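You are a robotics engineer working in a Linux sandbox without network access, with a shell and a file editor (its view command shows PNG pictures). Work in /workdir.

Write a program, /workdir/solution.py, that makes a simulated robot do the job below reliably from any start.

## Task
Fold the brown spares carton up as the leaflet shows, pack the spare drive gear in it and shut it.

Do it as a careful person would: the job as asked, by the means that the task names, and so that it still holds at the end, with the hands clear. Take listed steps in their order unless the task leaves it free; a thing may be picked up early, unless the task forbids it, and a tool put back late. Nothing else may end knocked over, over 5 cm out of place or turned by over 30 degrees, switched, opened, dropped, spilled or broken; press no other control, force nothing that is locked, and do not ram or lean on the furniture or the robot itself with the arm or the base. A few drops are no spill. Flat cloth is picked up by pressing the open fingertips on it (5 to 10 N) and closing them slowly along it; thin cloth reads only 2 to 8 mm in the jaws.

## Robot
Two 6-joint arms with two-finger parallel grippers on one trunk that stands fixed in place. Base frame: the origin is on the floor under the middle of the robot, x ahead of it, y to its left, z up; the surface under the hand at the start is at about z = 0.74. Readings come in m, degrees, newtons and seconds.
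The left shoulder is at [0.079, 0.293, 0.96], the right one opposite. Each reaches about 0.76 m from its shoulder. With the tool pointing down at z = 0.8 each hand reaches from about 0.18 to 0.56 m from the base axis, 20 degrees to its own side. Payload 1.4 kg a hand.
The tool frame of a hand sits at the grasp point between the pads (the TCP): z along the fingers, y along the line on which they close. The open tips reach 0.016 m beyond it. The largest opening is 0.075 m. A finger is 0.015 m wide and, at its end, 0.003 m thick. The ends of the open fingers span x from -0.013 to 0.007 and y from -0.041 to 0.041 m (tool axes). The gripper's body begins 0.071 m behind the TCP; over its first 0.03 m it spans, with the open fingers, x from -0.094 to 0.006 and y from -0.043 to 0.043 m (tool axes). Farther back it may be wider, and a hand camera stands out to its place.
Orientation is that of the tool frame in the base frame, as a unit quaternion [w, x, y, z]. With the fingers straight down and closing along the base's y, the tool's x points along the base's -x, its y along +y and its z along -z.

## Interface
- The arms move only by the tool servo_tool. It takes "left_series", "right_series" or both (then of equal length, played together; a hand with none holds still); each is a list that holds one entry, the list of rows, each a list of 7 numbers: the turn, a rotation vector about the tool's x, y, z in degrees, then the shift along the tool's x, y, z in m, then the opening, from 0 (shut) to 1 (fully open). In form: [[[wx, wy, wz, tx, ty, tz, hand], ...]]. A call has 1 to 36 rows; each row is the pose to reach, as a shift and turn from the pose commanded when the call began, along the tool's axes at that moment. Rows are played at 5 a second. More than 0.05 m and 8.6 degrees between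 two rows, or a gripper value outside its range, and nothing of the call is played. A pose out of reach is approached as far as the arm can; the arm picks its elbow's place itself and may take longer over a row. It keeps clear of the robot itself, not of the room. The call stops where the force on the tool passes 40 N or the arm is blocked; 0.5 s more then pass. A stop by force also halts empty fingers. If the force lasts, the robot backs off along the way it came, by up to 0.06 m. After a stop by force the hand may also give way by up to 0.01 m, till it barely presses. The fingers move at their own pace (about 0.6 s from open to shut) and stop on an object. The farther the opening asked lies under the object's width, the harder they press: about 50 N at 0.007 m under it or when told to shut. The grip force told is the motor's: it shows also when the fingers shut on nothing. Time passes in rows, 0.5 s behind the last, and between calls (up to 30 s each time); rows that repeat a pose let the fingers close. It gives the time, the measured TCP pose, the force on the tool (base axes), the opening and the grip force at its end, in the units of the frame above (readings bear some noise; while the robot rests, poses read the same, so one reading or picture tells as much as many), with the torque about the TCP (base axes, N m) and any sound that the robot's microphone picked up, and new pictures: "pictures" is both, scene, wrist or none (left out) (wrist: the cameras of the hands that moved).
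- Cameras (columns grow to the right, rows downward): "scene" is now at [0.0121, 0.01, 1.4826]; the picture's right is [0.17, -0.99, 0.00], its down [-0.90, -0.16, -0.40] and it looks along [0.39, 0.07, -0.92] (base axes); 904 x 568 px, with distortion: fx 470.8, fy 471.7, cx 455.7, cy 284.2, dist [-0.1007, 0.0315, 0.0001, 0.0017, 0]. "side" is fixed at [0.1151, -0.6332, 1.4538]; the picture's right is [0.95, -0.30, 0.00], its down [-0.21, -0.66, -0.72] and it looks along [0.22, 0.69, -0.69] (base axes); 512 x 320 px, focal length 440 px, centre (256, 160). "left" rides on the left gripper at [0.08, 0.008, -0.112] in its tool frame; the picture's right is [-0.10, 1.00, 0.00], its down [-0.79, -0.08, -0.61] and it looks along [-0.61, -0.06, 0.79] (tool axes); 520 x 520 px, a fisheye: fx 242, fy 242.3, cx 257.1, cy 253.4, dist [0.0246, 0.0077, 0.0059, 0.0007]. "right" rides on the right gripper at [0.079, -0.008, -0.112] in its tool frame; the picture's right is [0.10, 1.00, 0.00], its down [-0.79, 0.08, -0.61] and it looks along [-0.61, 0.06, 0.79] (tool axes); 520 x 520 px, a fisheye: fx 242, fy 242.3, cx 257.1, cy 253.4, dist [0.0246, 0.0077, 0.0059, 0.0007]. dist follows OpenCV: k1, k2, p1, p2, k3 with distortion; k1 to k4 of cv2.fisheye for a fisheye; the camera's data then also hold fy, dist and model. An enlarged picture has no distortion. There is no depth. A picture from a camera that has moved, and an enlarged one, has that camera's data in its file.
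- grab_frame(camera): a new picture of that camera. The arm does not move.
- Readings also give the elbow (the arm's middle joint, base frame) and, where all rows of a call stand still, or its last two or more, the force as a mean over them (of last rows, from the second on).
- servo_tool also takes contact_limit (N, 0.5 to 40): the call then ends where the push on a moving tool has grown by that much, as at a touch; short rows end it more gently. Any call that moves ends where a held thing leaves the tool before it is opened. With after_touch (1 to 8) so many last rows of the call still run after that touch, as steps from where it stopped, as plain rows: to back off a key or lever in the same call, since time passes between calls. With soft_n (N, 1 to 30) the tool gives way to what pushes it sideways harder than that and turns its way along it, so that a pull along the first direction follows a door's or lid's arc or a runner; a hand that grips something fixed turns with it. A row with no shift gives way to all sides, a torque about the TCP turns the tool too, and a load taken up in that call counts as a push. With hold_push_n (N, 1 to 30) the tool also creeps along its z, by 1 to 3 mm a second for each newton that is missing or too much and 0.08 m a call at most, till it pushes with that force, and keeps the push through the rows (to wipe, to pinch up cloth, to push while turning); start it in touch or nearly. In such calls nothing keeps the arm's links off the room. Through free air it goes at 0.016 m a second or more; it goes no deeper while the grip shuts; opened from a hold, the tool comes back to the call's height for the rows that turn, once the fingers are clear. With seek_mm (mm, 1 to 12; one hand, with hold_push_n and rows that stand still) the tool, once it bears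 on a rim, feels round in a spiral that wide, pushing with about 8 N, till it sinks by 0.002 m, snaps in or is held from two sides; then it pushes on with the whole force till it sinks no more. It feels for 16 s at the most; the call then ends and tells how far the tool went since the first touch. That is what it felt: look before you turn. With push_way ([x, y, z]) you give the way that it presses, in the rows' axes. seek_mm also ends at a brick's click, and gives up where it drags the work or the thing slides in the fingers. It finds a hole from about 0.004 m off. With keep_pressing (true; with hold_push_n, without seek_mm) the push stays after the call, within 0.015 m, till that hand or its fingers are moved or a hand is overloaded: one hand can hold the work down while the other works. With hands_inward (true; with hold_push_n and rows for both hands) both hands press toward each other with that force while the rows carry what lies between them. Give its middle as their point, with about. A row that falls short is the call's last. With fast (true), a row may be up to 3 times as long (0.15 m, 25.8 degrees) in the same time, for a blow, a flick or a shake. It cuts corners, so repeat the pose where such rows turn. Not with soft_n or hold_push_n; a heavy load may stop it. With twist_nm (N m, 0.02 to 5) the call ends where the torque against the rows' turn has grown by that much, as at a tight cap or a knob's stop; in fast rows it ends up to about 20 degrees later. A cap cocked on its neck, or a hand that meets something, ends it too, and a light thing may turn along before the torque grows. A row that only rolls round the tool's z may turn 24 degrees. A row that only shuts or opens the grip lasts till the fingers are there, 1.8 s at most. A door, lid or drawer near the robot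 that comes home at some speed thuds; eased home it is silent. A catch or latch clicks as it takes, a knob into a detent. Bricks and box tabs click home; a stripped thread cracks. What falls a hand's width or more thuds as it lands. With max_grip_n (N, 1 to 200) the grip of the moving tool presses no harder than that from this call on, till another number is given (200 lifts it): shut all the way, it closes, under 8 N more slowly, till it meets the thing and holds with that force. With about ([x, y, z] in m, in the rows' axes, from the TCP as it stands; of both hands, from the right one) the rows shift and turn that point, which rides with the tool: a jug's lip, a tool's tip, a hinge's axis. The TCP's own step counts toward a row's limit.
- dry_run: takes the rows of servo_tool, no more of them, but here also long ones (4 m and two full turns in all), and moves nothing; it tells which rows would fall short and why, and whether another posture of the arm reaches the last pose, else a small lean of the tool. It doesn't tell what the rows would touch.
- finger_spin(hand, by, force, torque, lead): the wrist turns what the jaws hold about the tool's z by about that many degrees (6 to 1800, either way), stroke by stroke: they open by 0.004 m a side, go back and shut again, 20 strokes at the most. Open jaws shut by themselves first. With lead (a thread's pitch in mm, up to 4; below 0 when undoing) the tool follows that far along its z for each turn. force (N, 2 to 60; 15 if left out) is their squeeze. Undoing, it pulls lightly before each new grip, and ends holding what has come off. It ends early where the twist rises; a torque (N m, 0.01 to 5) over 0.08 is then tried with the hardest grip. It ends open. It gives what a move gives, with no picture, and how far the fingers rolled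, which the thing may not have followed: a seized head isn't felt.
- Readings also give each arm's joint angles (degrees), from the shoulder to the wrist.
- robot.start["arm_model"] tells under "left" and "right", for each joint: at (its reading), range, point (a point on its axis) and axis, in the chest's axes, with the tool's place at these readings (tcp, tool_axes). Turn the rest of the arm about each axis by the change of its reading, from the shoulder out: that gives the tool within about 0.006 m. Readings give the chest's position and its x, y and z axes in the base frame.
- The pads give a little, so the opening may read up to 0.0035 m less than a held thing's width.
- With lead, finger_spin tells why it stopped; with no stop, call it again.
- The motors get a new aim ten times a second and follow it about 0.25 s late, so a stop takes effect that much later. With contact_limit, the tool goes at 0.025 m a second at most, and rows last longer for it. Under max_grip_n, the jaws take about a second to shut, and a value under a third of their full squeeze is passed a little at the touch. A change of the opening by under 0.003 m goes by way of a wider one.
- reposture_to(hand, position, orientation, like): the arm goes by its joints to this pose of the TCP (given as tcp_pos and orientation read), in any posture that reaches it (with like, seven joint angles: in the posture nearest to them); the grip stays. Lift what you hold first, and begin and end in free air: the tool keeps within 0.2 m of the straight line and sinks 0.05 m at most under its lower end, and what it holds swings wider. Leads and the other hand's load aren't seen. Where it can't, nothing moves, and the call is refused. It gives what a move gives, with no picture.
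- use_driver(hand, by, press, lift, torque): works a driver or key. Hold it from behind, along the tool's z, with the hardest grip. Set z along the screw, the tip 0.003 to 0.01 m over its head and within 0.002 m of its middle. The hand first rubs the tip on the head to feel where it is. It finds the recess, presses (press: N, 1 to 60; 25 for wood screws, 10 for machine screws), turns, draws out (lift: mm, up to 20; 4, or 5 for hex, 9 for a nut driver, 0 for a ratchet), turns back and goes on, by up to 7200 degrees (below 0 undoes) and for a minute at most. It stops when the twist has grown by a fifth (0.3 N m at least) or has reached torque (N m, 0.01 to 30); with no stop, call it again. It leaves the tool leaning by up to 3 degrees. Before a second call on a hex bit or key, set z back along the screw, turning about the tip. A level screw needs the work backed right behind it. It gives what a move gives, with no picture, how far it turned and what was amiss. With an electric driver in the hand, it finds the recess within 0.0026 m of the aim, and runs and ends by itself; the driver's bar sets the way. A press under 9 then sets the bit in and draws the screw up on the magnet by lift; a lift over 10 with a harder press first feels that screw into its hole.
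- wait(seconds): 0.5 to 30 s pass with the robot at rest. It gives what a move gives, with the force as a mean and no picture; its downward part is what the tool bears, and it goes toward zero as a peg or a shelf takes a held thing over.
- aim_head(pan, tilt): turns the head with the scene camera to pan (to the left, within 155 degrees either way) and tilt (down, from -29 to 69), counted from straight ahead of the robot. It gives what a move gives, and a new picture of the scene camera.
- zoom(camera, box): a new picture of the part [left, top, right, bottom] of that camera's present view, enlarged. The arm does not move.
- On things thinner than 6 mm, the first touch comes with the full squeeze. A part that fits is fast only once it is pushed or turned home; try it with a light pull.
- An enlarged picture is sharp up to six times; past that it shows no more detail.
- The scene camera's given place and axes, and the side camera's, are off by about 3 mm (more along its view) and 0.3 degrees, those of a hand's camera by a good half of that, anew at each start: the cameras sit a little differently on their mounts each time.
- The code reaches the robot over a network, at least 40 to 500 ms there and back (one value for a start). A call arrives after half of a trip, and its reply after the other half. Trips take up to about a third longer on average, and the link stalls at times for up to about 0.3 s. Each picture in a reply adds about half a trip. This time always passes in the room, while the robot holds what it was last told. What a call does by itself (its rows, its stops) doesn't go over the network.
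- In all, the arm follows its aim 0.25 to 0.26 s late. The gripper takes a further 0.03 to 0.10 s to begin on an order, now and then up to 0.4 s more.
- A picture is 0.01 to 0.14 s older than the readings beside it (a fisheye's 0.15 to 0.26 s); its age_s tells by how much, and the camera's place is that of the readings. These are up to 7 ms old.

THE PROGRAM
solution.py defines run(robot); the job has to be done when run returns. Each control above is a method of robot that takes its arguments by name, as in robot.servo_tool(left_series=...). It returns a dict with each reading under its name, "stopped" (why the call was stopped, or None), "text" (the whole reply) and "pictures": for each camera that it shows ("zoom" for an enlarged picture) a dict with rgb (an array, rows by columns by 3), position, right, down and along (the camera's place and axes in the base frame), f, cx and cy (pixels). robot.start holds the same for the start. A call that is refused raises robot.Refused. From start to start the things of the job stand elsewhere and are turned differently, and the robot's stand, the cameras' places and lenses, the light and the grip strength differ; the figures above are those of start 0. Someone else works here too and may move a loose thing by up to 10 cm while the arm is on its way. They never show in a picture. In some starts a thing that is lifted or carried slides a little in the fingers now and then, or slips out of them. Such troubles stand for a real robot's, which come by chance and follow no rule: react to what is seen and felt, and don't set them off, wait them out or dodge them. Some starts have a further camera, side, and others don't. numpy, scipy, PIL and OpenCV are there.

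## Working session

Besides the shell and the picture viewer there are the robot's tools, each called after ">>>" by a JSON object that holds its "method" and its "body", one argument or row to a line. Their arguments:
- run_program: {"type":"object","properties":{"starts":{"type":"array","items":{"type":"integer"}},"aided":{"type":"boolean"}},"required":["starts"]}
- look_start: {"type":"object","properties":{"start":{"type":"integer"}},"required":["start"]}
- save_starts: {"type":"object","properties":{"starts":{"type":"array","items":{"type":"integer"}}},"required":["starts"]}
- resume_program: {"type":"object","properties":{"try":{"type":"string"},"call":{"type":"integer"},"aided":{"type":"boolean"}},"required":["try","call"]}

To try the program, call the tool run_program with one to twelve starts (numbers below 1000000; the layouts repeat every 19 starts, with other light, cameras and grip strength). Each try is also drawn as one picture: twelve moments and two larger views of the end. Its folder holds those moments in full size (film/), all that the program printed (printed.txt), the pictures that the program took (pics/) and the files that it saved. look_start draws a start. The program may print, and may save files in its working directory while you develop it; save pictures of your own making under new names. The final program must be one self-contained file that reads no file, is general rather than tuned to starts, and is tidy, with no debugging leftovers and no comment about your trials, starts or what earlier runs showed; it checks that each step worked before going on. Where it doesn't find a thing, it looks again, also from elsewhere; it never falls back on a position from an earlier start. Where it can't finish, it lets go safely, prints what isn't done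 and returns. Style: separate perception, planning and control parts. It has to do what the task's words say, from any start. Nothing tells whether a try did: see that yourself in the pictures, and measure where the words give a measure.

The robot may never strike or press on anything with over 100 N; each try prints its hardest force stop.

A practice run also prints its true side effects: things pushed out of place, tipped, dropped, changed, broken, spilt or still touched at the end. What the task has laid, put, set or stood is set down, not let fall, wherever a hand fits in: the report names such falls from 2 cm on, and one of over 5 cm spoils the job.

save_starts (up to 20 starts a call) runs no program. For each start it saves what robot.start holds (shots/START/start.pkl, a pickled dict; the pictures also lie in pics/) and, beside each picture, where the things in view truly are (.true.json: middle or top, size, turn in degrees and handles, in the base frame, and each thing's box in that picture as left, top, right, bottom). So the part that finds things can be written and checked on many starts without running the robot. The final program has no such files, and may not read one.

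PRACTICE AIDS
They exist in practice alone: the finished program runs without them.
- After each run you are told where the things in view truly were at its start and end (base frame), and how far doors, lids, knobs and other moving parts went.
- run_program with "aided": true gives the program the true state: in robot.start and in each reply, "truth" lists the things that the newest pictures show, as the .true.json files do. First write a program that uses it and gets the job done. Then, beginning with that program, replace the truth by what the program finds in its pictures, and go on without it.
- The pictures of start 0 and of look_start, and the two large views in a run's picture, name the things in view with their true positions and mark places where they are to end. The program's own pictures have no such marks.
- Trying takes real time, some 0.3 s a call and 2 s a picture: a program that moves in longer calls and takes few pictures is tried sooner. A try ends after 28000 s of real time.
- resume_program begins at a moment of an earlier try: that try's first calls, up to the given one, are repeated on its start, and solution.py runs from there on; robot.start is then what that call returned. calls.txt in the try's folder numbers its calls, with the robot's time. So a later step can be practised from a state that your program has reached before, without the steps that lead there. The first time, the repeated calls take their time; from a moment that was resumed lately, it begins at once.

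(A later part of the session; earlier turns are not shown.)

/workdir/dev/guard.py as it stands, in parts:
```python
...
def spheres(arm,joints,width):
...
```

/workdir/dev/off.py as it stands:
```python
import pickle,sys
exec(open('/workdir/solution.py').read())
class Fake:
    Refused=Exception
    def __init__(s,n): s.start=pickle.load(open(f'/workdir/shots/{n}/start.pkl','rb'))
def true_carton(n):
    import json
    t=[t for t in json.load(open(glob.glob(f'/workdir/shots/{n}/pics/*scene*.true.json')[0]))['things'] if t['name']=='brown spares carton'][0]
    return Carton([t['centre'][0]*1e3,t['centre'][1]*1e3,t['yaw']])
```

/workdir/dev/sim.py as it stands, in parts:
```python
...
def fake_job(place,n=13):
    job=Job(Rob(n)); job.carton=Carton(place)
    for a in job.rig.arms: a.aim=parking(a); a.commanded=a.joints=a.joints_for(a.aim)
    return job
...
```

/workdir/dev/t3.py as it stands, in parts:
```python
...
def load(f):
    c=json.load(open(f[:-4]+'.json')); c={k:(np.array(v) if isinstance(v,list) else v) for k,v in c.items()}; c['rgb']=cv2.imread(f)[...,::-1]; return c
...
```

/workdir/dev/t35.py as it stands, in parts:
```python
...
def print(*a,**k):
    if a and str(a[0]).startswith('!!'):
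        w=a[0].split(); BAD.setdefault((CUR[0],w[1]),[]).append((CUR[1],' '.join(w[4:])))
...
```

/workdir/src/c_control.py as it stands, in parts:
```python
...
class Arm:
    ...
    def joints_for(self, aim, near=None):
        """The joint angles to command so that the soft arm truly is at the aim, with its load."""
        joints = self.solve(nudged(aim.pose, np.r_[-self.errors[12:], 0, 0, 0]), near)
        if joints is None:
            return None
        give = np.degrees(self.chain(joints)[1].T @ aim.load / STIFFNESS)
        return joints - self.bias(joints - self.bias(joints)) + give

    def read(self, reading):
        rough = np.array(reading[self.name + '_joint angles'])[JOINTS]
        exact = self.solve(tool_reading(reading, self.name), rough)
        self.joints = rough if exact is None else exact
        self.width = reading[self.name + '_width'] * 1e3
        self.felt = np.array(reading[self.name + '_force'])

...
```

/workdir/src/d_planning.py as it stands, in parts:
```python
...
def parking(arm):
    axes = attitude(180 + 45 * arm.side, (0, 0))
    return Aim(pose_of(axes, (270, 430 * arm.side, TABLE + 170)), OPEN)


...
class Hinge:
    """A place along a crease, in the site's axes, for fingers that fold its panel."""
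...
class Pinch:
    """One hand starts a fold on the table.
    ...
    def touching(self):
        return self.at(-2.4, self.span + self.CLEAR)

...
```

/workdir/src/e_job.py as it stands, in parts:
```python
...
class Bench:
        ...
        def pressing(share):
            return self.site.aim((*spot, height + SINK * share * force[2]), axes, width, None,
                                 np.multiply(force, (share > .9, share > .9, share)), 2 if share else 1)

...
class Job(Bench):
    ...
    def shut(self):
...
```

```bash
cd /workdir; for s in 15 16; do echo == $s; sed -n '/after raising the far side/,$p' runs/052_start$s/trace.txt | grep -v NOTE | cut -c1-200 | head -48; grep NOTE runs/052_start$s/trace.txt | cut -c1-150 | head -8; done
```

```text
== 15
[74] CHECKPOINT after raising the far side call 74 t 182.5 | LS=82 @=(288, -7, 742, 179, 0)
[78] moved? [0.7 0.2 0. ] |
[80] touch left 0.0 8.9 |
[80] touch right 0.1 5.7 |
[84] seen [351.6   0.1 181.3] 1.0  | @=(351, -8, 742, 180, 0)
[88] moved? [-0.1  0.1  0. ] |
[90] touch left -0.2 5.6 |
[90] touch right -0.5 5.8 |
[94] seen [357.3   0.4 181. ] 1.0  | @=(356, -8, 742, 180, 0)
[97] touch left 1.6 8.5 |
[99] TROUBLE a move was cut short ['pinch:1684', 'pinch:1666', 'move:826', 'play:2031', 'play:810', 'cut_short:822'] | LS=81 @=(353, -7, 741, 180, 0)
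[103] seen [353.4   0.4 181.1] 1.0 RS~2 | @=(353, -7, 742, 180, 0)
[106] touch left 0.2 7.4 | @=(353, -7, 741, 180, 0)
[108] TROUBLE a move was cut short ['pinch:1684', 'pinch:1666', 'move:826', 'play:2031', 'play:810', 'cut_short:822'] | @=(350, -7, 741, 180, 0)
[111] seen [350.9   0.5 181.2] 1.0 RS~2 | @=(351, -7, 742, 180, 0)
[114] touch left -0.3 8.6 | @=(351, -7, 741, 180, 0)
[115] TROUBLE a move was cut short ['pinch:1684', 'pinch:1665', 'move:826', 'play:2031', 'play:810', 'cut_short:822'] |
[118] seen [354.3   0.2 180.8] 1.0 RS~2 | @=(354, -7, 742, 180, 0)
[121] touch left -0.0 18.7 |
[122] TROUBLE a move was cut short ['pinch:1684', 'pinch:1665', 'move:826', 'play:2031', 'play:810', 'cut_short:822'] |
[125] seen [357.8  -0.2 180.3] 1.0 RS~1 | @=(358, -8, 742, 179, 0)
[130] touch left -4.1 20.1 | RBE=1
[131] TROUBLE a move was cut short ['pinch:1684', 'pinch:1665', 'move:826', 'play:2031', 'play:810', 'cut_short:822'] | @=(358, -6, 742, 179, 0)
[134] seen [359.7   1.7 180. ] 1.0 RS~2 | @=(360, -6, 742, 179, 0)
[137] touch left 3.5 16.1 | @=(360, -6, 741, 179, 0)
[139] shut 57.3 60.0 [-1.2  1.  33.5] | @=(355, -6, 741, 179, 0)
[140] TROUBLE a move was cut short ['pinch:1684', 'pinch:1672', 'move:826', 'play:2031', 'play:810', 'cut_short:822'] | RS=12 @=(355, -4, 742, 179, 0)
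[144] seen [355.6   3.  179.8] 0.87 RS~8 | RS=10 @=(356, -4, 741, 179, 0)
[147] touch left 0.5 15.6 |
[149] TROUBLE a move was cut short ['pinch:1684', 'pinch:1666', 'move:826', 'play:2031', 'play:810', 'cut_short:822'] | @=(354, -4, 741, 179, 0)
[152] seen [354.8   3.2 179.7] 0.87 RS~8 | @=(355, -4, 741, 179, 0)
[155] touch left 0.2 15.8 |
[156] TROUBLE a move was cut short ['pinch:1684', 'pinch:1665', 'move:826', 'play:2031', 'play:810', 'cut_short:822'] | RBE=0
[159] seen [357.9   2.9 179.2] 0.87 RS~8 | @=(358, -5, 742, 178, 0)
[164] touch left -4.0 19.3 | RS=6 FW=1 BW=1 @=(358, -5, 747, 178, 4)
[165] TROUBLE a move was cut short ['pinch:1684', 'pinch:1665', 'move:826', 'play:2031', 'play:810', 'cut_short:822'] | RS=8 BW=0 RW=1 @=(359, -3, 743, 178, 1)
[168] seen [360.7   5.3 179. ] 0.86 RS~10 | RS=10 @=(361, -2, 742, 178, 0)
[168] TROUBLE a panel does not come up from the table ['raise_it:1725', 'break_crease:1687', 'require:40'] |
[169] seen [360.8   5.3 179. ] 0.86 RS~6 RFE~3 RBE~3 |
[172] touch left 3.4 18.6 | @=(361, -2, 741, 178, 0)
[174] shut 62.4 59.7 [ 0.8 -0.5 33.2] | FW=0 @=(359, -2, 741, 178, 0)
[175] tilted 51.9 [ 5.6 -3.1 25.8] | RS=13 @=(358, -2, 741, 178, 0)
[178] seen [357.7   5.9 179. ] 0.85 RS~9 | @=(358, -2, 742, 178, 0)
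[181] touch left 1.1 15.9 | @=(358, -2, 741, 178, 0)
[183] TROUBLE a move was cut short ['pinch:1684', 'pinch:1666', 'move:826', 'play:2031', 'play:810', 'cut_short:822'] | @=(356, -1, 741, 178, 0)
[186] seen [360.6   5.5 178.4] 0.85 RS~10 | @=(361, -2, 741, 177, 0)
[190] touch left -0.7 21.8 |
[192] TROUBLE a move was cut short ['pinch:1684', 'pinch:1666', 'move:826', 'play:2031', 'play:810', 'cut_short:822'] | @=(358, -2, 741, 177, 0)
  NOTE 99 stopped in row 4 (left hand): the force on the tool passed its limit at 40 N (the readings are from after the stop); the commanded pose is n
  NOTE 108 stopped in row 4 (left hand): the force on the tool passed its limit at 40 N (the readings are from after the stop); the commanded pose is 
  NOTE 115 None ["left hand out of reach, approached as far as the arm can: row 3 (row 3: the arm would meet the robot's body; short by 0.006 m and 1.
  NOTE 122 None ["left hand out of reach, approached as far as the arm can: row 3 (row 3: the arm would meet the robot's body; short by 0.011 m and 2.
  NOTE 131 stopped in row 2 (left hand): the force on the tool passed its limit at 42 N (the readings are from after the stop); the commanded pose is 
  NOTE 140 stopped in row 8 (left hand): the force on the tool passed its limit at 40 N (the readings are from after the stop); the commanded pose is 
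  NOTE 149 stopped in row 3 (left hand): the force on the tool passed its limit at 40 N (the readings are from after the stop); the commanded pose is 
  NOTE 156 None ["left hand out of reach, approached as far as the arm can: row 3 (row 3: the arm would meet the robot's body; short by 0.004 m and 1.
== 16
[97] CHECKPOINT after raising the far side call 97 t 198.9 | RFE=-1 RBE=-1 RS=82 @=(286, -1, 742, 359, 0)
[101] moved? [ 1.2  0.3 -0. ] |
[103] touch left 0.0 3.4 |
[104] touch right -1.9 8.4 |
[108] seen [352.8  -0.2  -1.1] 0.99  | RS=81 @=(341, 3, 742, 0, 0)
[112] moved? [0.7 0.4 0. ] |
[115] touch right -0.2 7.4 |
[115] touch left -0.4 10.3 |
[119] seen [358.8   0.1  -0.3] 1.0  | @=(347, 4, 742, 1, 0)
[122] touch right 2.3 9.2 | @=(347, 4, 741, 1, 0)
[124] TROUBLE a move was cut short ['pinch:1684', 'pinch:1666', 'move:826', 'play:2031', 'play:810', 'cut_short:822'] | @=(345, 3, 741, 1, 0)
[128] seen [358.4   0.2  -0.2] 0.99 LS~2 | @=(348, 4, 742, 1, 0)
[131] touch right 0.3 10.5 | @=(348, 4, 741, 1, 0)
[132] TROUBLE a move was cut short ['pinch:1684', 'pinch:1665', 'move:826', 'play:2031', 'play:810', 'cut_short:822'] |
[135] seen [361.5   0.6   0.3] 1.0 LS~2 | @=(351, 4, 742, 1, 0)
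[140] touch right -3.8 18.4 |
[141] TROUBLE a move was cut short ['pinch:1684', 'pinch:1665', 'move:826', 'play:2031', 'play:810', 'cut_short:822'] | @=(351, 3, 742, 2, 0)
[145] seen [363.3  -0.6   0.3] 1.0 LS~1 | @=(353, 3, 741, 1, 0)
[148] touch right 3.2 19.2 |
[150] shut 55.8 60.0 [-0.2 -0.9 29.5] | @=(349, 3, 741, 1, 0)
[151] tilted 45.9 [ 3.6  3.4 23.3] | LS=7 FW=1 BW=1 @=(350, 3, 746, 2, 4)
[154] seen [365.    0.1   1.3] 0.84 LS~11 | LS=10 FW=0 BW=0 @=(354, 4, 742, 2, 0)
[157] touch right 0.3 15.5 | @=(354, 4, 741, 2, 0)
[159] TROUBLE a move was cut short ['pinch:1684', 'pinch:1666', 'move:826', 'play:2031', 'play:810', 'cut_short:822'] | @=(353, 3, 741, 2, 0)
[163] seen [366.2   0.4   1.6] 0.84 LS~10 | @=(356, 4, 742, 3, 0)
[166] touch right 0.4 13.7 |
[168] shut 61.5 59.1 [-0.1  2.4 30.3] | @=(353, 4, 742, 3, 0)
[169] tilted 51.3 [ 3.8  1.9 23.6] | LS=13 @=(353, 4, 741, 3, 0)
[172] seen [364.5  -0.4   1.8] 0.83 LS~15 | @=(354, 3, 742, 3, 0)
[175] touch right -0.3 15.4 |
[177] shut 61.2 58.2 [-0.7  2.3 28.9] | @=(352, 3, 742, 3, 0)
[178] tilted 51.0 [ 4.1  2.9 24. ] | LS=12 @=(351, 3, 742, 3, 0)
[181] seen [362.5  -0.4   2. ] 0.84 LS~13 | @=(352, 3, 741, 3, 0)
[184] touch right -0.1 14.8 |
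[186] TROUBLE a move was cut short ['pinch:1684', 'pinch:1666', 'move:826', 'play:2031', 'play:810', 'cut_short:822'] | @=(350, 3, 741, 3, 0)
[190] seen [364.1   0.2   2.5] 0.84 LS~13 | @=(353, 4, 742, 4, 0)
[193] touch right -0.0 16.4 | @=(353, 4, 741, 4, 0)
[195] TROUBLE a move was cut short ['pinch:1684', 'pinch:1666', 'move:826', 'play:2031', 'play:810', 'cut_short:822'] | @=(352, 4, 741, 4, 0)
[199] seen [364.5   0.5   2.8] 0.84 LS~13 | @=(354, 4, 741, 4, 0)
[204] bent tip [ 56.7 -61.5   9.3] off [ 51.9 -26.2  -7.1] F [16.  -5.8  5. ] w 41.4 | LS=22 FW=1 LID=-1 @=(372, 0, 741, 12, 0)
[209] seen [383.5  -2.2  12.9] 0.84 LS~17 LFE~0 LBE~1 | LS=18 LID=0 @=(373, 0, 741, 14, 0)
[213] moved? [ 1.3 -1.3 -0. ] |
[215] touch left 0.2 5.9 | FW=0 @=(373, 0, 742, 14, 0)
[216] touch right -2.8 16.4 |
[220] seen [365.1   0.8   7.4] 0.83  | @=(354, 4, 742, 8, 0)
[224] moved? [ 0.5 -0.1 -0.1] |
[226] touch right 0.2 15.4 |
[227] touch left 0.2 11.0 |
  NOTE 124 stopped in row 3 (right hand): the force on the tool passed its limit at 40 N (the readings are from after the stop); the commanded pose is
  NOTE 132 None ["right hand out of reach, approached as far as the arm can: row 3 (row 3: the arm would meet the robot's body; short by 0.004 m and 1
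  NOTE 141 stopped in row 3 (right hand): the force on the tool passed its limit at 45 N (the readings are from after the stop); the commanded pose is
  NOTE 159 stopped in row 2 (right hand): the force on the tool passed its limit at 40 N (the readings are from after the stop); the commanded pose is
  NOTE 186 stopped in row 2 (right hand): the force on the tool passed its limit at 40 N (the readings are from after the stop); the commanded pose is
  NOTE 195 stopped in row 2 (right hand): the force on the tool passed its limit at 40 N (the readings are from after the stop); the commanded pose is
  NOTE 285 None ["right hand out of reach, approached as far as the arm can: row 3 (row 3: the arm would meet the robot's body; short by 0.008 m and 2
```

```bash
cd /workdir; diff src_051/e_job.py src/e_job.py | grep -v "^---" | sed -n 1,200p | cut -c1-170 | grep -n -i -E "pinch|side|bring|slack|crease" ; diff src_051/d_planning.py src/d_planning.py | head -30 | cut -c1-150; diff src_051/c_control.py src/c_control.py | cut -c1-150;  for s in 15 16; do sed -n '/after raising the far side/,/after raising the near/p' runs/051_start$s/trace.txt | cut -c1-150 | head -14; done; for s in 0 3 4 11 13 18; do echo $s; sed -n '/after raising the far side/,/after raising the near/p' runs/052_start$s/trace.txt | grep -E "shut|tilted|TROUBLE|NOTE" | cut -c1-120; done
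```

```text
6:<         """Look at the carton with the free hands out of the way; the loose creases may have turned."""
10:>         It may be in any of these states, and the loose creases may have turned.
40:<     def shift_tray(self, ahead, aside, turn):
41:<         """Carry the tray to a place, aside towards the front hand and turned as seen in the site."""
43:>     def carry(self, ahead, aside, turn, height):
44:>         """Move the carton by its front wall, gripped so high: aside towards the front hand, turned as in the site."""
53:>     def shift_tray(self, ahead, aside, turn):
55:>         self.carry(ahead, aside, turn, 30)
66:>         slack, self.is_cramped = 4 if self.is_cramped else slack, False
68:<             return np.all(np.abs((*miss[:2], wrapped(miss[2]))) < share * np.array([slack, slack + 15, 2 + slack / 3]))
69:>             return np.all(np.abs((*miss[:2], wrapped(miss[2]))) < share * np.array([slack, slack + 9, 2 + slack / 5]))
71:<     def pinch(self, name, arm, hinge, length, camera, behind):
72:>     def pinch(self, name, arm, hinge, length, camera, behind, is_early):
74:>         beyond = pinch.span - 1 - arm.width
77:>             raise Trouble('the fingers have missed the crease')
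82:<                 self.bring_to(ahead, slack=20)
83:<             self.pinch(name, arm, hinge, length, camera, behind)
84:>                 self.bring_to(ahead, slack=18)
85:>             self.pinch(name, arm, hinge, length, camera, behind, next(tries) < 2)
87:<             self.break_crease(side, self.front, Hinge((s * 76.5, 10, CARD / 2), s * X), 55, -90, ahead=ahead)
88:>             self.break_crease(side, self.front, Hinge((s * 76.5, -20, CARD / 2), s * X), 55, -90, ahead=ahead)
100:>                 self.bring_to(344, slack=12)
102:<         push, folds = Push(self.site, -1), {name: self.fold(name) for name in FRONT_CREASES}
105:>         path = roll.from_sprung() if self.is_rolled else roll.from_flat({name: self.fold(name) for name in FRONT_CREASES})
118:<         self.repeat(self.lift_front_wall, lambda: self.fold('front wall') > 35, FRONT_CREASES)
133:<         say('pinched', tipinfo(self.site, worker), rig.clicks - clicks)
140:<         self.carton.folds.update(LOCKED if self.is_locked else zip(FRONT_CREASES, (52, 40, 62)))
185:<             self.observe(() if self.is_locked else FRONT_CREASES)
190:>             self.observe(*(((), (SPRUNG, LOCKED)) if self.is_rolled else (FRONT_CREASES,)))
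198:< LOCKED = {'front wall': 90, 'wall top': 85, 'inner wall': 95, **{(kind, s): 89 for kind in ('side', 'front ear') for s in (1, -1)}}
6a7,10
> SPRUNG = {'front wall': 51, 'wall top': 25, 'inner wall': 72}
> LOCKED = {'front wall': 90, 'wall top': 83, 'inner wall': 97,
>           **{(kind, s): 89 for kind in ('side', 'front ear') for s in (1, -1)}}
> SHUT = {'back wall': 89, 'lid': 88, 'flap': 88}
366c370
<     """Half-open fingers roll the inner wall over: the inner one turns it, the outer one steadies the front wall.
---
>     """One hand stands the front wall up and rolls the inner wall over the ears.
368c372
<     The narrow strip on the wall's top only bends when the push comes close to it.
---
>     The inner finger turns the inner wall while the outer one keeps the front wall upright.
371,372c375,376
<     def __init__(self, site, folds):
<         self.site, self.rest = site, np.array([folds[name] for name in FRONT_CREASES])
---
>     def __init__(self, site):
>         self.site = site
374,403c378,402
<     def at(self, corner, lean, force, width=24, finger=Y):
<         """The aim that has a pad's corner at this y and z, with a force inward and up."""
<         return self.site.aim(np.r_[10, corner], attitude(0, (0, -lean)), width, finger, (0, *force), 2)
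< 
<     def poke(self, angles, lean, push, inward=0.0, clear=0.0):
<         hinge = hinge_of('inner wall', dict(zip(FRONT_CREASES, angles)))
<         force = push * hinge.axes(angles[2])[1] + inward * Y
<         return self.at(hinge.outside(angles[2], 12, clear)[1:], lean, force[1:])
< 
<     def stand(self):
125c125
<             count = int(np.ceil(max(np.linalg.norm(step[:3]) / stride,
---
>             number = int(np.ceil(max(np.linalg.norm(step[:3]) / stride,
127c127
<             for share in np.arange(1, count + 1) / count:
---
>             for share in np.arange(1, number + 1) / number:
132c132
<                     raise Trouble(f'the {self.name} hand cannot reach where it is needed')
---
>                     raise OutOfReach(f'the {self.name} hand cannot reach where it is needed')
141c141
<             raise Trouble(f'the {self.name} hand cannot reach where it is needed')
---
>             raise OutOfReach(f'the {self.name} hand cannot reach where it is needed')
161c161
<             count = 1
---
>             number = 1
163c163
<                 path = [joints + (goal - joints) * (i + 1) / count for i in range(count)]
---
>                 path = [joints + (goal - joints) * (i + 1) / number for i in range(number)]
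170c170
<                 count = max(count + 1, int(count * excess))
---
>                 number = max(number + 1, int(number * excess))
254,255c254,255
<             count = min(map(len, series.values()))
<             done += count
---
>             number = min(map(len, series.values()))
>             done += number
259c259
<                     **{arm.name + '_series': [rows[:count]] for arm, rows in series.items()}, **asked))
---
>                     **{arm.name + '_series': [rows[:number]] for arm, rows in series.items()}, **asked))
304a305,309
> 
>     def open_wide(self, arm):
>         """Open the fingers where they are, and lift them clear."""
>         here = Aim(arm.pose, OPEN, rows=5)
>         self.move({arm: [here, raised(here, 68)]})
[76] CHECKPOINT after raising the far side call 76 t 182.0 | LFE=-1 LBE=-1 LS=82 @=(289, -7, 741, 178, 0)
[80] moved? [0.6 0.2 0.1] |
[82] touch right 0.7 11.0 | @=(289, -7, 742, 178, 0)
[83] touch left -0.7 12.8 |
[87] seen [346.9  -0.6 178.7] 1.0  | @=(345, -8, 742, 178, 0)
[91] moved? [ 0.2  0.3 -0. ] |
[93] touch left -0.2 5.0 |
[94] touch right -0.6 9.8 |
[98] seen [357.2   0.3 179.9] 1.0  | @=(356, -8, 742, 179, 0)
[101] touch left 1.7 6.0 |
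[103] shut 59.7 60.0 [-1.4 -2.1 27.5] | @=(351, -8, 741, 179, 0)
[104] tilted 49.8 [ 1.3 -2.2 17.4] | LS=81 RS=13 @=(352, -8, 741, 179, 0)
[107] seen [357.5   1.2 179.7] 0.85 RS~13 | @=(357, -7, 742, 179, 0)
[110] touch left 0.6 6.9 |
[98] CHECKPOINT after raising the far side call 98 t 197.1 | RFE=-1 RBE=-1 RS=82 @=(280, -2, 741, 0, 0)
[102] moved? [ 1.3  0.5 -0.1] |
[104] touch left 0.0 5.0 | @=(280, -2, 742, 0, 0)
[105] touch right -3.1 4.2 |
[109] seen [349.5  -1.9  -1.3] 0.99  | @=(339, 1, 742, 359, 0)
[113] moved? [ 0.9  0.6 -0. ] |
[115] touch right -0.2 6.0 |
[115] touch left -0.1 3.6 |
[119] seen [356.7  -0.8  -0.7] 0.99  | @=(346, 2, 742, 0, 0)
[122] touch right 2.6 9.5 |
[124] shut 57.9 60.0 [ 0.7  2.  26.7] | RS=81 @=(342, 2, 741, 0, 0)
[125] tilted 50.7 [-1.4 -0.6 17.2] | LS=34 @=(345, 3, 741, 0, 0)
[128] seen [363.5  -0.4   0.2] 0.84 LS~13 | LS=12 @=(354, 3, 741, 1, 0)
[131] touch right 0.3 5.0 |
0
[110] shut 59.4 60.0 [-0.4  0.  25.4] | @=(348, 5, 741, 183, 0)
[111] tilted 49.3 [ 1.1 -4.2 17.4] | RS=12 FW=1 @=(350, 4, 741, 183, 0)
[119] shut 56.8 59.3 [ 1.7 -2.8 24.2] | @=(349, 5, 741, 183, 0)
[120] tilted 50.6 [-3.2 -0.5 16.6] | RS=46 @=(350, 5, 741, 182, 0)
3
[120] shut 57.8 60.0 [ 1.2 -3.6 24.9] | @=(352, 3, 741, 181, 0)
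[121] tilted 47.9 [ 2.2 -3.  16.8] | RS=10 @=(354, 3, 742, 180, 0)
[129] shut 60.2 59.3 [ 0.3 -2.7 26.6] | @=(362, 4, 741, 180, 0)
[130] tilted 52.4 [-3.5  1.7 16.7] | RS=43 @=(363, 4, 741, 180, 0)
4
  NOTE 111 stopped in row 4 (left hand): the force on the tool passed its limit at 40 N (the readings are from after the
[111] TROUBLE a move was cut short ['pinch:1684', 'pinch:1666', 'move:826', 'play:2031', 'play:810', 'cut_short:822'] | 
  NOTE 119 stopped in row 5 (left hand): the force on the tool passed its limit at 40 N (the readings are from after the
[119] TROUBLE a move was cut short ['pinch:1684', 'pinch:1666', 'move:826', 'play:2031', 'play:810', 'cut_short:822'] | 
[127] shut 57.2 60.0 [-1.7 -0.2 27.9] | @=(357, 14, 741, 182, 0)
[128] tilted 47.1 [ 0.3 -1.2 19. ] | RS=11 @=(358, 14, 742, 182, 0)
[136] shut 61.9 58.6 [-0.5 -2.6 28.1] | @=(360, 15, 741, 181, 0)
[137] tilted 51.5 [ 1.5 -1.3 19.9] | @=(359, 15, 741, 182, 0)
[145] shut 61.4 58.6 [ 0.7 -2.1 28.8] | @=(358, 17, 741, 181, 0)
[146] tilted 53.8 [-0.4 -2.  20.4] | RS=43
11
[113] shut 57.7 60.0 [ 0.6 -1.6 22.8] | @=(353, 2, 741, 181, 0)
[114] tilted 47.7 [-4.2  1.  11.3] | RS=10 @=(354, 1, 741, 181, 0)
[122] shut 63.7 59.1 [ 0.3 -2.1 25.2] | @=(357, 2, 741, 180, 0)
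[123] tilted 55.3 [ 0.4 -2.7 13.3] | RS=45 @=(356, 2, 741, 180, 0)
13
[102] shut 59.3 60.0 [-0.7 -0.4 26.7] | LS=81 @=(365, 0, 741, 180, 0)
[103] tilted 50.0 [ 0.6 -2.  15.7] | RS=13 @=(367, -1, 741, 180, 0)
[111] shut 54.5 58.6 [ 0.1 -2.3 23.4] | RS=12 @=(367, 0, 742, 180, 0)
[112] tilted 50.3 [-2.4  1.4 16.7] | RS=48 @=(368, 0, 741, 180, 0)
18
  NOTE 125 stopped in row 3 (left hand): the force on the tool passed its limit at 40 N (the readings are from after the
[125] TROUBLE a move was cut short ['pinch:1684', 'pinch:1666', 'move:826', 'play:2031', 'play:810', 'cut_short:822'] | 
  NOTE 134 stopped in row 2 (left hand): the force on the tool passed its limit at 40 N (the readings are from after the
[134] TROUBLE a move was cut short ['pinch:1684', 'pinch:1666', 'move:826', 'play:2031', 'play:810', 'cut_short:822'] | 
  NOTE 143 stopped in row 5 (left hand): the force on the tool passed its limit at 40 N (the readings are from after the
[143] TROUBLE a move was cut short ['pinch:1684', 'pinch:1666', 'move:826', 'play:2031', 'play:810', 'cut_short:822'] | 
[152] shut 57.4 60.0 [ 0.   1.1 27.9] | @=(355, 0, 741, 180, 0)
[153] tilted 47.9 [ 3.3 -3.6 22. ] | RS=13 @=(356, 0, 742, 180, 0)
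[161] shut 53.9 58.4 [-0.5 -2.6 29.8] | @=(356, 1, 742, 180, 0)
[162] tilted 50.4 [ 1.8 -3.8 23.7] | RS=49 @=(356, 1, 741, 180, 0)
```

```bash
cd /workdir; ls runs/052_start15/ runs/052_start15/film | head -60; sed -n 97,116p runs/052_start15/calls.txt | cut -c1-200; grep -h "NOTE 115\|NOTE 122" runs/052_start15/trace.txt | cut -c1-400
```

```text
runs/052_start15/:
calls.txt
film
film.png
log.pkl
pics
printed.txt
solution.py
trace.txt
view010.pkl
view022.pkl
view033.pkl
view044.pkl
view054.pkl
view063.pkl
view073.pkl
view084.pkl
view094.pkl
view103.pkl
view111.pkl
view118.pkl
view125.pkl
view134.pkl
view144.pkl
view152.pkl
view159.pkl
view168.pkl
view169.pkl
view178.pkl
view186.pkl
view195.pkl
view203.pkl
view211.pkl
view220.pkl
view228.pkl
view236.pkl
view243.pkl
view244.pkl
view252.pkl
view260.pkl
view269.pkl
view278.pkl
view285.pkl
view294.pkl
view302.pkl
view310.pkl
view319.pkl
view320.pkl

runs/052_start15/film:
00_0s.png
01_27s.png
02_47s.png
03_93s.png
04_139s.png
05_183s.png
06_231s.png
07_332s.png
08_442s.png
09_550s.png
97 225.0 s servo_tool
98 226.5 s servo_tool
99 228.1 s servo_tool
100 231.5 s servo_tool
101 233.8 s servo_tool
102 238.3 s servo_tool
103 238.7 s zoom
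104 243.6 s servo_tool
105 245.0 s servo_tool
106 246.3 s servo_tool
107 247.8 s servo_tool
108 249.4 s servo_tool
109 251.7 s servo_tool
110 256.2 s servo_tool
111 256.6 s zoom
112 261.5 s servo_tool
113 263.0 s servo_tool
114 264.2 s servo_tool
115 265.7 s servo_tool
116 268.2 s servo_tool
  NOTE 115 None ["left hand out of reach, approached as far as the arm can: row 3 (row 3: the arm would meet the robot's body; short by 0.006 m and 1.0 degrees)"]
  NOTE 122 None ["left hand out of reach, approached as far as the arm can: row 3 (row 3: the arm would meet the robot's body; short by 0.011 m and 2.0 degrees)"]
```

View /workdir/runs/052_start15/film.png

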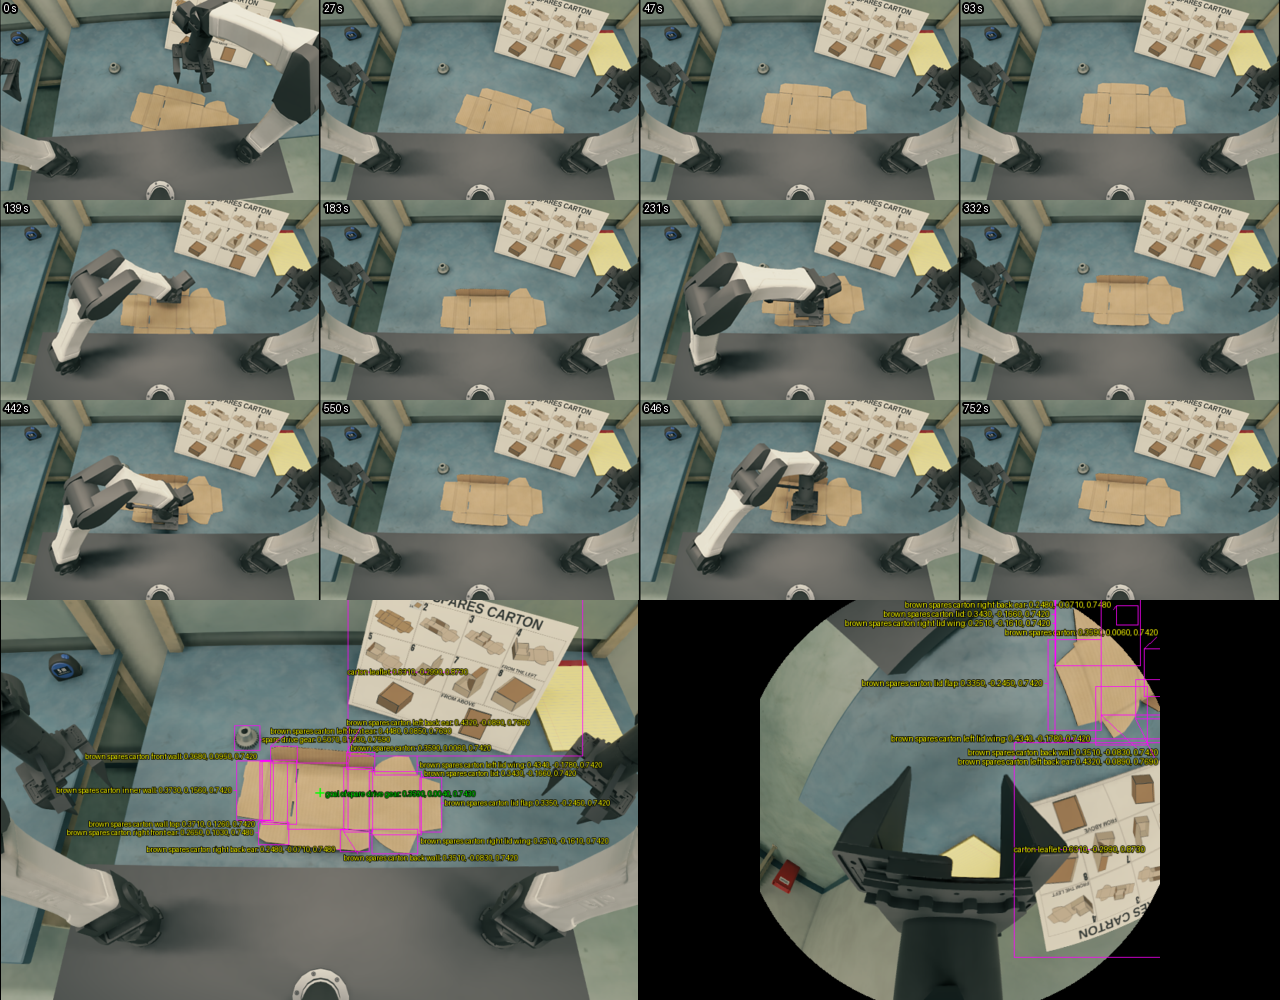

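```bash
cd /workdir; cat > dev/t38.py <<'E'
exec(open('/workdir/dev/sim.py').read())
for X0 in (357,345,370):
 for y in (25,10,-20):
  job=fake_job([X0,0,180]); site=job.site; W=job.front
  p=Pinch(site,Hinge((76.5,y,1.5),X),55,5,-90)
  for nm,a in (('touch',p.touching()),('press',p.pressing()),('tilt',p.shut(50,[31])[0])):
    j=W.joints_for(a); S=spheres(W,j,a.width)
    print(X0,y,nm,j,'minX',{int(k):(round((S[S[:,4]==k][:,0]-S[S[:,4]==k][:,3]).min()),) for k in (0,1,2,4,5,6,7)},S[S[:,4]==6][0,:3],S[S[:,4]==7][:,:3].mean(0))
E
python dev/t38.py | cut -c1-260
```

```text
357 25 touch [ 63.6  45.2  94.7  39.   92.1 -26.4] minX {0: (193,), 1: (202,), 2: (234,), 4: (211,), 5: (236,), 6: (203,), 7: (189,)} [227.7 -37.8 922.5] [242.7 -68.3 997.1]
357 25 press [ 64.2  46.6  96.4  36.5  87.4 -25.5] minX {0: (178,), 1: (190,), 2: (223,), 4: (204,), 5: (230,), 6: (197,), 7: (183,)} [222.4 -35.1 907.4] [237.5 -66.5 981.7]
357 25 tilt [ 51.1  68.3  56.7  70.8  68.7 -46.3] minX {0: (256,), 1: (283,), 2: (334,), 4: (307,), 5: (361,), 6: (315,), 7: (323,)} [340.2 -47.2 904.6] [374.2 -89.5 966.1]
357 10 touch [ 62.7  42.9  99.2  36.8  92.1 -27.4] minX {0: (193,), 1: (202,), 2: (234,), 4: (211,), 5: (237,), 6: (202,), 7: (189,)} [227.1 -23.  922.5] [242.7 -53.3 997.1]
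357 10 press [ 63.2  44.2 100.9  34.3  87.3 -26.4] minX {0: (178,), 1: (190,), 2: (223,), 4: (204,), 5: (231,), 6: (197,), 7: (184,)} [221.8 -20.3 908.2] [237.4 -51.4 982.5]
357 10 tilt [ 50.   65.2  63.   68.   68.9 -47.5] minX {0: (256,), 1: (283,), 2: (334,), 4: (307,), 5: (361,), 6: (315,), 7: (324,)} [339.8 -32.7 905.5] [375.  -74.6 966.7]
357 -20 touch [ 60.6  38.5 107.5  32.8  92.1 -29.5] minX {0: (193,), 1: (202,), 2: (234,), 4: (211,), 5: (238,), 6: (201,), 7: (189,)} [226.    6.4 922.4] [242.6 -23.2 997.1]
357 -20 press [ 61.1  39.8 109.1  30.4  87.2 -28.5] minX {0: (178,), 1: (190,), 2: (223,), 4: (204,), 5: (232,), 6: (195,), 7: (184,)} [220.5   9.1 909.7] [237.1 -21.2 984.1]
357 -20 tilt [ 47.5  59.9  73.4  63.5  69.6 -50. ] minX {0: (257,), 1: (283,), 2: (334,), 4: (307,), 5: (363,), 6: (314,), 7: (326,)} [339.1  -3.8 907.3] [376.5 -44.6 967.8]
345 25 touch [ 65.1  44.3  96.4  38.2  92.2 -24.9] minX {0: (181,), 1: (190,), 2: (222,), 4: (199,), 5: (223,), 6: (192,), 7: (177,)} [216.5 -37.4 922.5] [230.8 -68.4 997.1]
345 25 press [ 65.7  45.7  98.1  35.6  87.5 -24. ] minX {0: (167,), 1: (178,), 2: (211,), 4: (192,), 5: (217,), 6: (186,), 7: (171,)} [211.4 -34.9 907.8] [225.6 -66.5 982.1]
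345 25 tilt [ 52.3  66.   61.4  68.1  68.4 -45.1] minX {0: (244,), 1: (270,), 2: (322,), 4: (295,), 5: (348,), 6: (304,), 7: (310,)} [328.6 -46.7 904.9] [361.4 -89.3 966.8]
345 10 touch [ 64.2  42.  100.9  36.1  92.2 -25.8] minX {0: (181,), 1: (190,), 2: (222,), 4: (199,), 5: (224,), 6: (191,), 7: (177,)} [216.  -22.6 922.5] [230.8 -53.3 997.1]
345 10 press [ 64.8  43.3 102.5  33.5  87.4 -24.9] minX {0: (167,), 1: (178,), 2: (211,), 4: (192,), 5: (218,), 6: (186,), 7: (171,)} [210.8 -20.1 908.6] [225.5 -51.4 982.9]
345 10 tilt [ 51.1  63.   67.2  65.5  68.7 -46.3] minX {0: (244,), 1: (271,), 2: (322,), 4: (295,), 5: (349,), 6: (303,), 7: (311,)} [328.2 -32.2 905.8] [362.2 -74.4 967.5]
345 -20 touch [ 62.2  37.6 109.2  32.1  92.1 -27.9] minX {0: (181,), 1: (190,), 2: (222,), 4: (199,), 5: (225,), 6: (190,), 7: (177,)} [214.9   6.8 922.5] [230.7 -23.3 997.1]
345 -20 press [ 62.8  38.9 110.8  29.6  87.3 -26.9] minX {0: (166,), 1: (178,), 2: (211,), 4: (192,), 5: (219,), 6: (185,), 7: (172,)} [209.6   9.4 910. ] [225.3 -21.3 984.4]
345 -20 tilt [ 48.6  58.   77.1  61.3  69.3 -48.8] minX {0: (245,), 1: (271,), 2: (322,), 4: (295,), 5: (350,), 6: (302,), 7: (313,)} [327.5  -3.3 907.6] [363.8 -44.5 968.6]
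370 25 touch [ 62.   46.3  92.7  39.9  92.1 -28. ] minX {0: (206,), 1: (215,), 2: (247,), 4: (224,), 5: (250,), 6: (215,), 7: (202,)} [239.8 -38.2 922.5] [255.7 -68.3 997.1]
370 25 press [ 62.6  47.6  94.5  37.4  87.3 -27.1] minX {0: (191,), 1: (202,), 2: (236,), 4: (217,), 5: (244,), 6: (209,), 7: (197,)} [234.3 -35.4 907. ] [250.3 -66.4 981.3]
370 25 tilt [ 49.9  71.2  50.9  74.1  69.  -47.5] minX {0: (269,), 1: (296,), 2: (347,), 4: (320,), 5: (374,), 6: (328,), 7: (337,)} [352.9 -47.7 904.2] [388.1 -89.7 965.3]
370 10 touch [ 61.   43.9  97.2  37.7  92.1 -29. ] minX {0: (206,), 1: (215,), 2: (247,), 4: (224,), 5: (251,), 6: (214,), 7: (202,)} [239.2 -23.5 922.4] [255.6 -53.2 997.1]
370 10 press [ 61.6  45.3  99.   35.3  87.3 -28.1] minX {0: (191,), 1: (202,), 2: (236,), 4: (217,), 5: (244,), 6: (209,), 7: (197,)} [233.7 -20.6 907.8] [250.2 -51.3 982.1]
370 10 tilt [ 48.8  67.8  57.9  70.9  69.2 -48.7] minX {0: (269,), 1: (296,), 2: (347,), 4: (320,), 5: (375,), 6: (327,), 7: (338,)} [352.5 -33.2 905.2] [388.8 -74.7 965.9]
370 -20 touch [ 58.8  39.6 105.5  33.7  92.1 -31.2] minX {0: (206,), 1: (215,), 2: (247,), 4: (224,), 5: (252,), 6: (213,), 7: (202,)} [238.1   5.8 922.4] [255.5 -23.2 997.1]
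370 -20 press [ 59.4  40.8 107.2  31.4  87.1 -30.3] minX {0: (191,), 1: (202,), 2: (236,), 4: (216,), 5: (246,), 6: (207,), 7: (197,)} [232.4   8.8 909.3] [250.  -21.2 983.6]
370 -20 tilt [ 46.2  62.2  69.   66.1  69.9 -51.2] minX {0: (270,), 1: (296,), 2: (347,), 4: (321,), 5: (376,), 6: (327,), 7: (340,)} [351.8  -4.3 906.9] [390.4 -44.6 967. ]
```

View /workdir/runs/052_start15/film/06_231s.png

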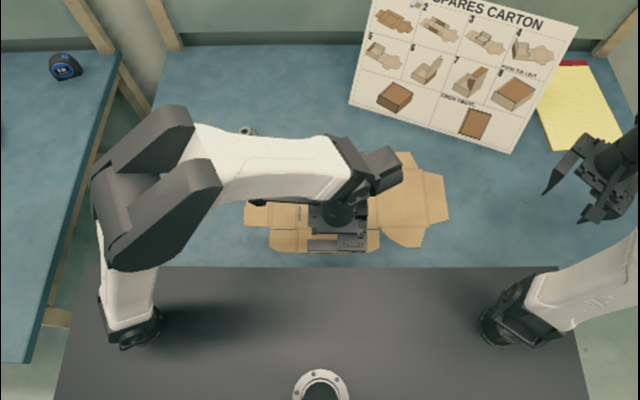

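```bash
cd /workdir; cat > dev/t39.py <<'E'
import pickle,sys,numpy as np
np.set_printoptions(precision=1,suppress=True,linewidth=200)
L=[e for e in pickle.load(open(sys.argv[1]+'/log.pkl','rb')) if e[0]==sys.argv[2] and e[1]]
n=0
for i,e in enumerate(L):
    c,j=e[2],e[3]
    if 55<abs(c[0])<68 and 95<c[2]<115 and c[3]<40 and 80<c[4]<100:
        print(i,'cmd',c,'diff',c-j,'F',e[5]); n+=1
        if n>int(sys.argv[3]): break
E
python dev/t39.py runs/052_start15 left 16; echo; python dev/t39.py runs/051_start15 left 6; echo; python dev/t39.py runs/052_start0 left 6
```

```text
2 cmd [ 56.7  18.4 112.3  34.6  91.7 -63.4] diff [ 0.2 -0.4  0.2 -0.3  0.  -0.1] F [-0.1  0.3  0.5]
62 cmd [ 61.9  37.6 106.6  32.7  91.2 -27.9] diff [ 0.1 -0.1  0.1 -0.1  0.1 -0.1] F [-2.3  2.6  2.4]
63 cmd [ 61.9  39.  106.9  30.9  91.2 -27.9] diff [ 0.2  0.4  0.2 -0.9  0.2 -0.1] F [ 2.2 -3.6 10.9]
64 cmd [ 62.5  39.6 108.4  29.2  86.4 -26.9] diff [ 0.5  1.2  0.7 -1.9 -3.8  0.9] F [ 4.6  0.1 27.2]
65 cmd [ 61.9  38.4 106.9  31.7  91.2 -27.8] diff [0. 0. 0. 0. 0. 0.] F [ 2.4 -4.8  8.3]
69 cmd [ 62.4  37.1 107.   32.8  91.2 -27.2] diff [ 0.  -0.3  0.1 -0.4  0.9  0.1] F [-0.6  1.2  2.1]
70 cmd [ 62.4  38.5 107.3  31.   91.2 -27.2] diff [ 0.   0.2  0.1 -1.   0.6 -0. ] F [-1.4  0.7  9.5]
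71 cmd [ 63.   39.4 108.9  29.   86.4 -26.2] diff [ 0.2  1.3  0.5 -2.  -3.9  0.8] F [ 3.6 -2.2 27.8]
72 cmd [ 62.5  38.1 107.5  31.8  91.2 -27.2] diff [0. 0. 0. 0. 0. 0.] F [ 1.8 -3.6  7. ]
76 cmd [ 62.7  36.9 107.4  32.6  91.2 -26.8] diff [-0.  -0.2 -0.2  0.   0.5 -0.1] F [-0.5  0.8  2. ]
77 cmd [ 62.7  38.2 107.7  30.9  91.2 -26.8] diff [-0.1  0.2 -0.  -0.6  0.3 -0.1] F [-1.7  2.  10.6]
78 cmd [ 63.   38.3 107.9  31.5  90.4 -26.7] diff [0. 0. 0. 0. 0. 0.] F [ 0.7  0.  25.5]
82 cmd [ 62.3  37.1 107.1  32.7  91.2 -27.7] diff [ 0.  -0.4 -1.   1.5  2.7 -0.4] F [-0.4  0.2  8.1]
83 cmd [ 62.3  38.5 107.4  31.   91.2 -27.7] diff [-0.4  0.5 -0.7 -0.   1.4 -0.8] F [-4.8 -0.7 26.8]
84 cmd [ 62.8  38.4 108.7  30.6  89.9 -26.7] diff [0. 0. 0. 0. 0. 0.] F [-2.7 -3.  30.8]
88 cmd [ 61.8  37.3 106.7  32.8  91.2 -28.6] diff [ 0.1 -0.9  0.   1.1  3.5  0. ] F [-2.9 -0.5 16.9]
89 cmd [ 61.8  38.7 107.   31.1  91.2 -28.6] diff [-0.1  0.1 -0.4  0.3  2.8 -0.4] F [-5.9 -0.8 28.6]

2 cmd [ 56.8  18.4 112.3  34.6  91.7 -63.4] diff [ 0.2 -0.1 -0.3  0.1  0.1 -0.2] F [ 1.7 -2.6  0.2]
64 cmd [ 64.   41.8  98.9  36.4  91.2 -26.8] diff [ 0.  -0.2  0.1 -0.1 -0.  -0.2] F [0.  0.7 2.4]
65 cmd [ 64.   43.   99.2  34.7  91.2 -26.8] diff [ 0.1  0.2  0.6 -1.3  0.1 -0.2] F [-1.4  2.9  8.4]
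66 cmd [ 64.6  43.8 100.8  32.9  86.4 -25.9] diff [ 0.3  1.4  0.8 -1.9 -3.8  0.8] F [ 4.7 -2.9 26.3]
67 cmd [ 64.   44.1 100.2  33.1  86.8 -26.5] diff [ 0.   1.2  0.8 -2.4 -3.8  0.4] F [-1.4 -2.1 27.5]
72 cmd [ 63.8  41.4  99.1  36.5  91.2 -27.2] diff [ 0.1  0.2 -0.4  0.1  0.1 -0.1] F [ 0.2 -1.4  0.4]
73 cmd [ 63.8  42.7  99.4  34.9  91.2 -27.2] diff [-0.   0.4  0.  -0.5 -0.  -0.1] F [ 1.6 -1.5  7.3]

71 cmd [ 59.   39.1 104.9  38.3  91.1 -29.3] diff [ 0.2  0.2 -0.1  0.   0.1 -0. ] F [-1.1  0.8  1. ]
72 cmd [ 59.   40.5 105.2  36.6  91.1 -29.3] diff [ 0.   0.6  0.2 -0.8  0.1  0. ] F [ 0.  -0.3  8.5]
73 cmd [ 59.6  41.1 106.7  34.9  86.3 -28.3] diff [ 0.4  1.4  0.6 -1.9 -4.   1.3] F [ 7.6 -2.1 26.2]
74 cmd [ 59.   41.4 106.1  35.2  86.7 -28.9] diff [-0.2  1.2  0.7 -2.5 -3.9  0.4] F [-0.4  0.  25.4]
79 cmd [ 59.   38.6 105.2  38.5  91.1 -29.4] diff [-0.2  0.1  0.2 -0.5  0.1 -0.3] F [-1.1  0.3  1.6]
80 cmd [ 59.   39.9 105.6  36.8  91.1 -29.4] diff [-0.1  0.1  0.5 -1.1  0.2 -0.2] F [-2.6  1.6  5.3]
81 cmd [ 59.6  40.8 107.2  34.8  86.3 -28.5] diff [ 0.2  1.4  0.5 -1.9 -3.9  0.8] F [ 7.6 -1.  25.1]
```

```bash
cd /workdir; for f in runs/04[3-9]*/trace.txt runs/05[0-2]*/trace.txt; do n=$(grep -c "\] shut " $f); m=$(grep "TROUBLE a move" $f | grep -c "pinch:"); echo -n "$(basename $(dirname $f)) $n/$m; "; done; echo; cat > dev/t40.py <<'E'
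import pickle,sys,glob,numpy as np
exec(open('/workdir/dev/sim.py').read())
job=fake_job([340,0,180]); A={'left':job.rig.left,'right':job.rig.right}
for f in sorted(glob.glob('/workdir/runs/052*/log.pkl')):
  L=pickle.load(open(f,'rb'))
  for n,a in A.items():
    pk=a.joints_for(parking(a))
    D=np.array([np.r_[(e[4]@np.radians(e[2]-e[3]))[:3],np.degrees(np.linalg.norm((e[4]@np.radians(e[2]-e[3]))[3:]))] for e in L if e[0]==n and e[1] and np.abs(e[2]-pk).max()<8])
    print(f[14:26],n,len(D),'mean',D.mean(0),'max',np.abs(D).max(0),'sd',D.std(0))
E
python dev/t40.py; sed -n '/after raising the far side/,/after raising the near/p' runs/052_start18/trace.txt | cut -c1-130 | head -24
```

```text
048_start1 2/0; 049_start0 9/0; 049_start11 8/0; 049_start13 6/0; 049_start15 6/0; 049_start16 6/0; 049_start18 6/1; 049_start3 10/0; 049_start4 0/0; 050_start4 0/0; 051_start0 7/0; 051_start15 6/0; 051_start16 6/0; 051_start18 8/5; 051_start3 0/0; 051_start4 0/0; 052_start0 6/0; 052_start11 6/0; 052_start13 9/0; 052_start15 8/22; 052_start16 5/7; 052_start18 6/4; 052_start3 7/0; 052_start4 7/2; 
052_start0/l left 27 mean [-0.2 -0.   0.   0.3] max [1.3 1.  1.3 0.5] sd [0.6 0.5 0.5 0.1]
052_start0/l right 21 mean [ 0.5  0.2 -1.4  0.7] max [3.2 1.6 7.3 1.7] sd [1.2 0.7 2.9 0.5]
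052_start11/ left 27 mean [ 0.1 -0.2  0.3  0.3] max [2.8 2.5 2.1 0.7] sd [1.4 1.2 0.8 0.2]
052_start11/ right 20 mean [ 0.7  0.3 -1.   0.5] max [3.1 1.9 5.2 1.3] sd [1.3 1.1 1.9 0.4]
052_start13/ left 28 mean [0.1 0.8 2.5 0.6] max [4.5 4.1 9.1 1.8] sd [1.7 1.7 3.4 0.6]
052_start13/ right 22 mean [ 0.2  0.1 -2.7  0.9] max [ 4.1  2.5 10.   1.8] sd [1.8 1.3 3.1 0.6]
052_start15/ left 39 mean [ 0.8 -1.1  7.   1.3] max [ 7.5  3.9 37.   4.5] sd [2.4 1.3 9.3 1.1]
052_start15/ right 12 mean [-0.2 -0.3 -0.   0.3] max [1.9 1.2 1.2 0.5] sd [0.7 0.6 0.7 0.1]
052_start16/ left 26 mean [-0.5  0.4 -0.4  0.4] max [2.8 2.1 2.2 0.6] sd [1.1 0.9 0.7 0.1]
052_start16/ right 32 mean [0.7 1.1 4.8 1.1] max [ 5.8  4.9 29.5  3.9] sd [1.6 1.7 8.  1. ]
052_start18/ left 31 mean [ 0.3 -0.6  2.2  0.6] max [3.5 3.7 7.3 1.3] sd [1.7 1.4 2.9 0.4]
052_start18/ right 26 mean [ 0.  -0.3 -1.4  0.5] max [5.3 4.9 6.7 1.5] sd [2.1 1.6 2.3 0.4]
052_start3/l left 29 mean [-0.3 -0.1  0.6  0.3] max [2.5 2.2 2.8 0.7] sd [1.1 1.1 1.  0.1]
052_start3/l right 21 mean [ 0.3  0.1 -1.1  0.6] max [2.7 1.7 7.5 1.7] sd [1.3 0.9 3.  0.5]
052_start4/l left 30 mean [ 1.3 -0.4  2.2  0.6] max [3.5 1.3 6.  1.1] sd [1.2 0.6 2.3 0.3]
052_start4/l right 20 mean [ 1.2  0.1 -2.5  0.7] max [5.3 1.8 9.4 1.9] sd [1.9 0.7 4.1 0.7]
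[97] CHECKPOINT after raising the far side call 97 t 202.8 | LFE=-1 LBE=-1 LS=82 @=(297, 0, 741, 178, 0)
[101] moved? [0.1 0.1 0.1] |
[103] touch right 0.7 5.4 | @=(297, 0, 742, 178, 0)
[105] touch left -3.3 9.6 |
[109] seen [351.3  -0.7 180.7] 1.0  | LS=81 @=(353, -1, 742, 180, 0)
[113] moved? [ 0.1 -0.3 -0. ] |
[115] touch left 0.4 5.4 |
[116] touch right -0.2 6.3 |
[120] seen [359.2  -0.2 180.7] 1.0  | @=(361, -1, 742, 180, 0)
[123] touch left 2.8 10.0 | @=(361, -1, 741, 180, 0)
  NOTE 125 stopped in row 3 (left hand): the force on the tool passed its limit at 40 N (the readings are from after the stop); th
[125] TROUBLE a move was cut short ['pinch:1684', 'pinch:1666', 'move:826', 'play:2031', 'play:810', 'cut_short:822'] | @=(359, 0,
[129] seen [357.1  -0.1 180.7] 1.0 RS~2 | @=(360, 0, 741, 180, 0)
[132] touch left 0.6 10.9 |
  NOTE 134 stopped in row 2 (left hand): the force on the tool passed its limit at 40 N (the readings are from after the stop); th
[134] TROUBLE a move was cut short ['pinch:1684', 'pinch:1666', 'move:826', 'play:2031', 'play:810', 'cut_short:822'] | @=(359, -1
[138] seen [356.7  -0.3 180.5] 1.0 RS~2 | @=(360, -1, 742, 180, 0)
[141] touch left -0.4 10.3 | @=(360, -1, 741, 180, 0)
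  NOTE 143 stopped in row 5 (left hand): the force on the tool passed its limit at 40 N (the readings are from after the stop); th
[143] TROUBLE a move was cut short ['pinch:1684', 'pinch:1666', 'move:826', 'play:2031', 'play:810', 'cut_short:822'] | @=(357, 0,
[147] seen [355.1   0.3 180.3] 1.0 RS~2 | @=(358, 0, 742, 180, 0)
[150] touch left -0.0 12.4 | @=(358, 0, 741, 180, 0)
[152] shut 57.4 60.0 [ 0.   1.1 27.9] | @=(355, 0, 741, 180, 0)
[153] tilted 47.9 [ 3.3 -3.6 22. ] | RS=13 @=(356, 0, 742, 180, 0)
```

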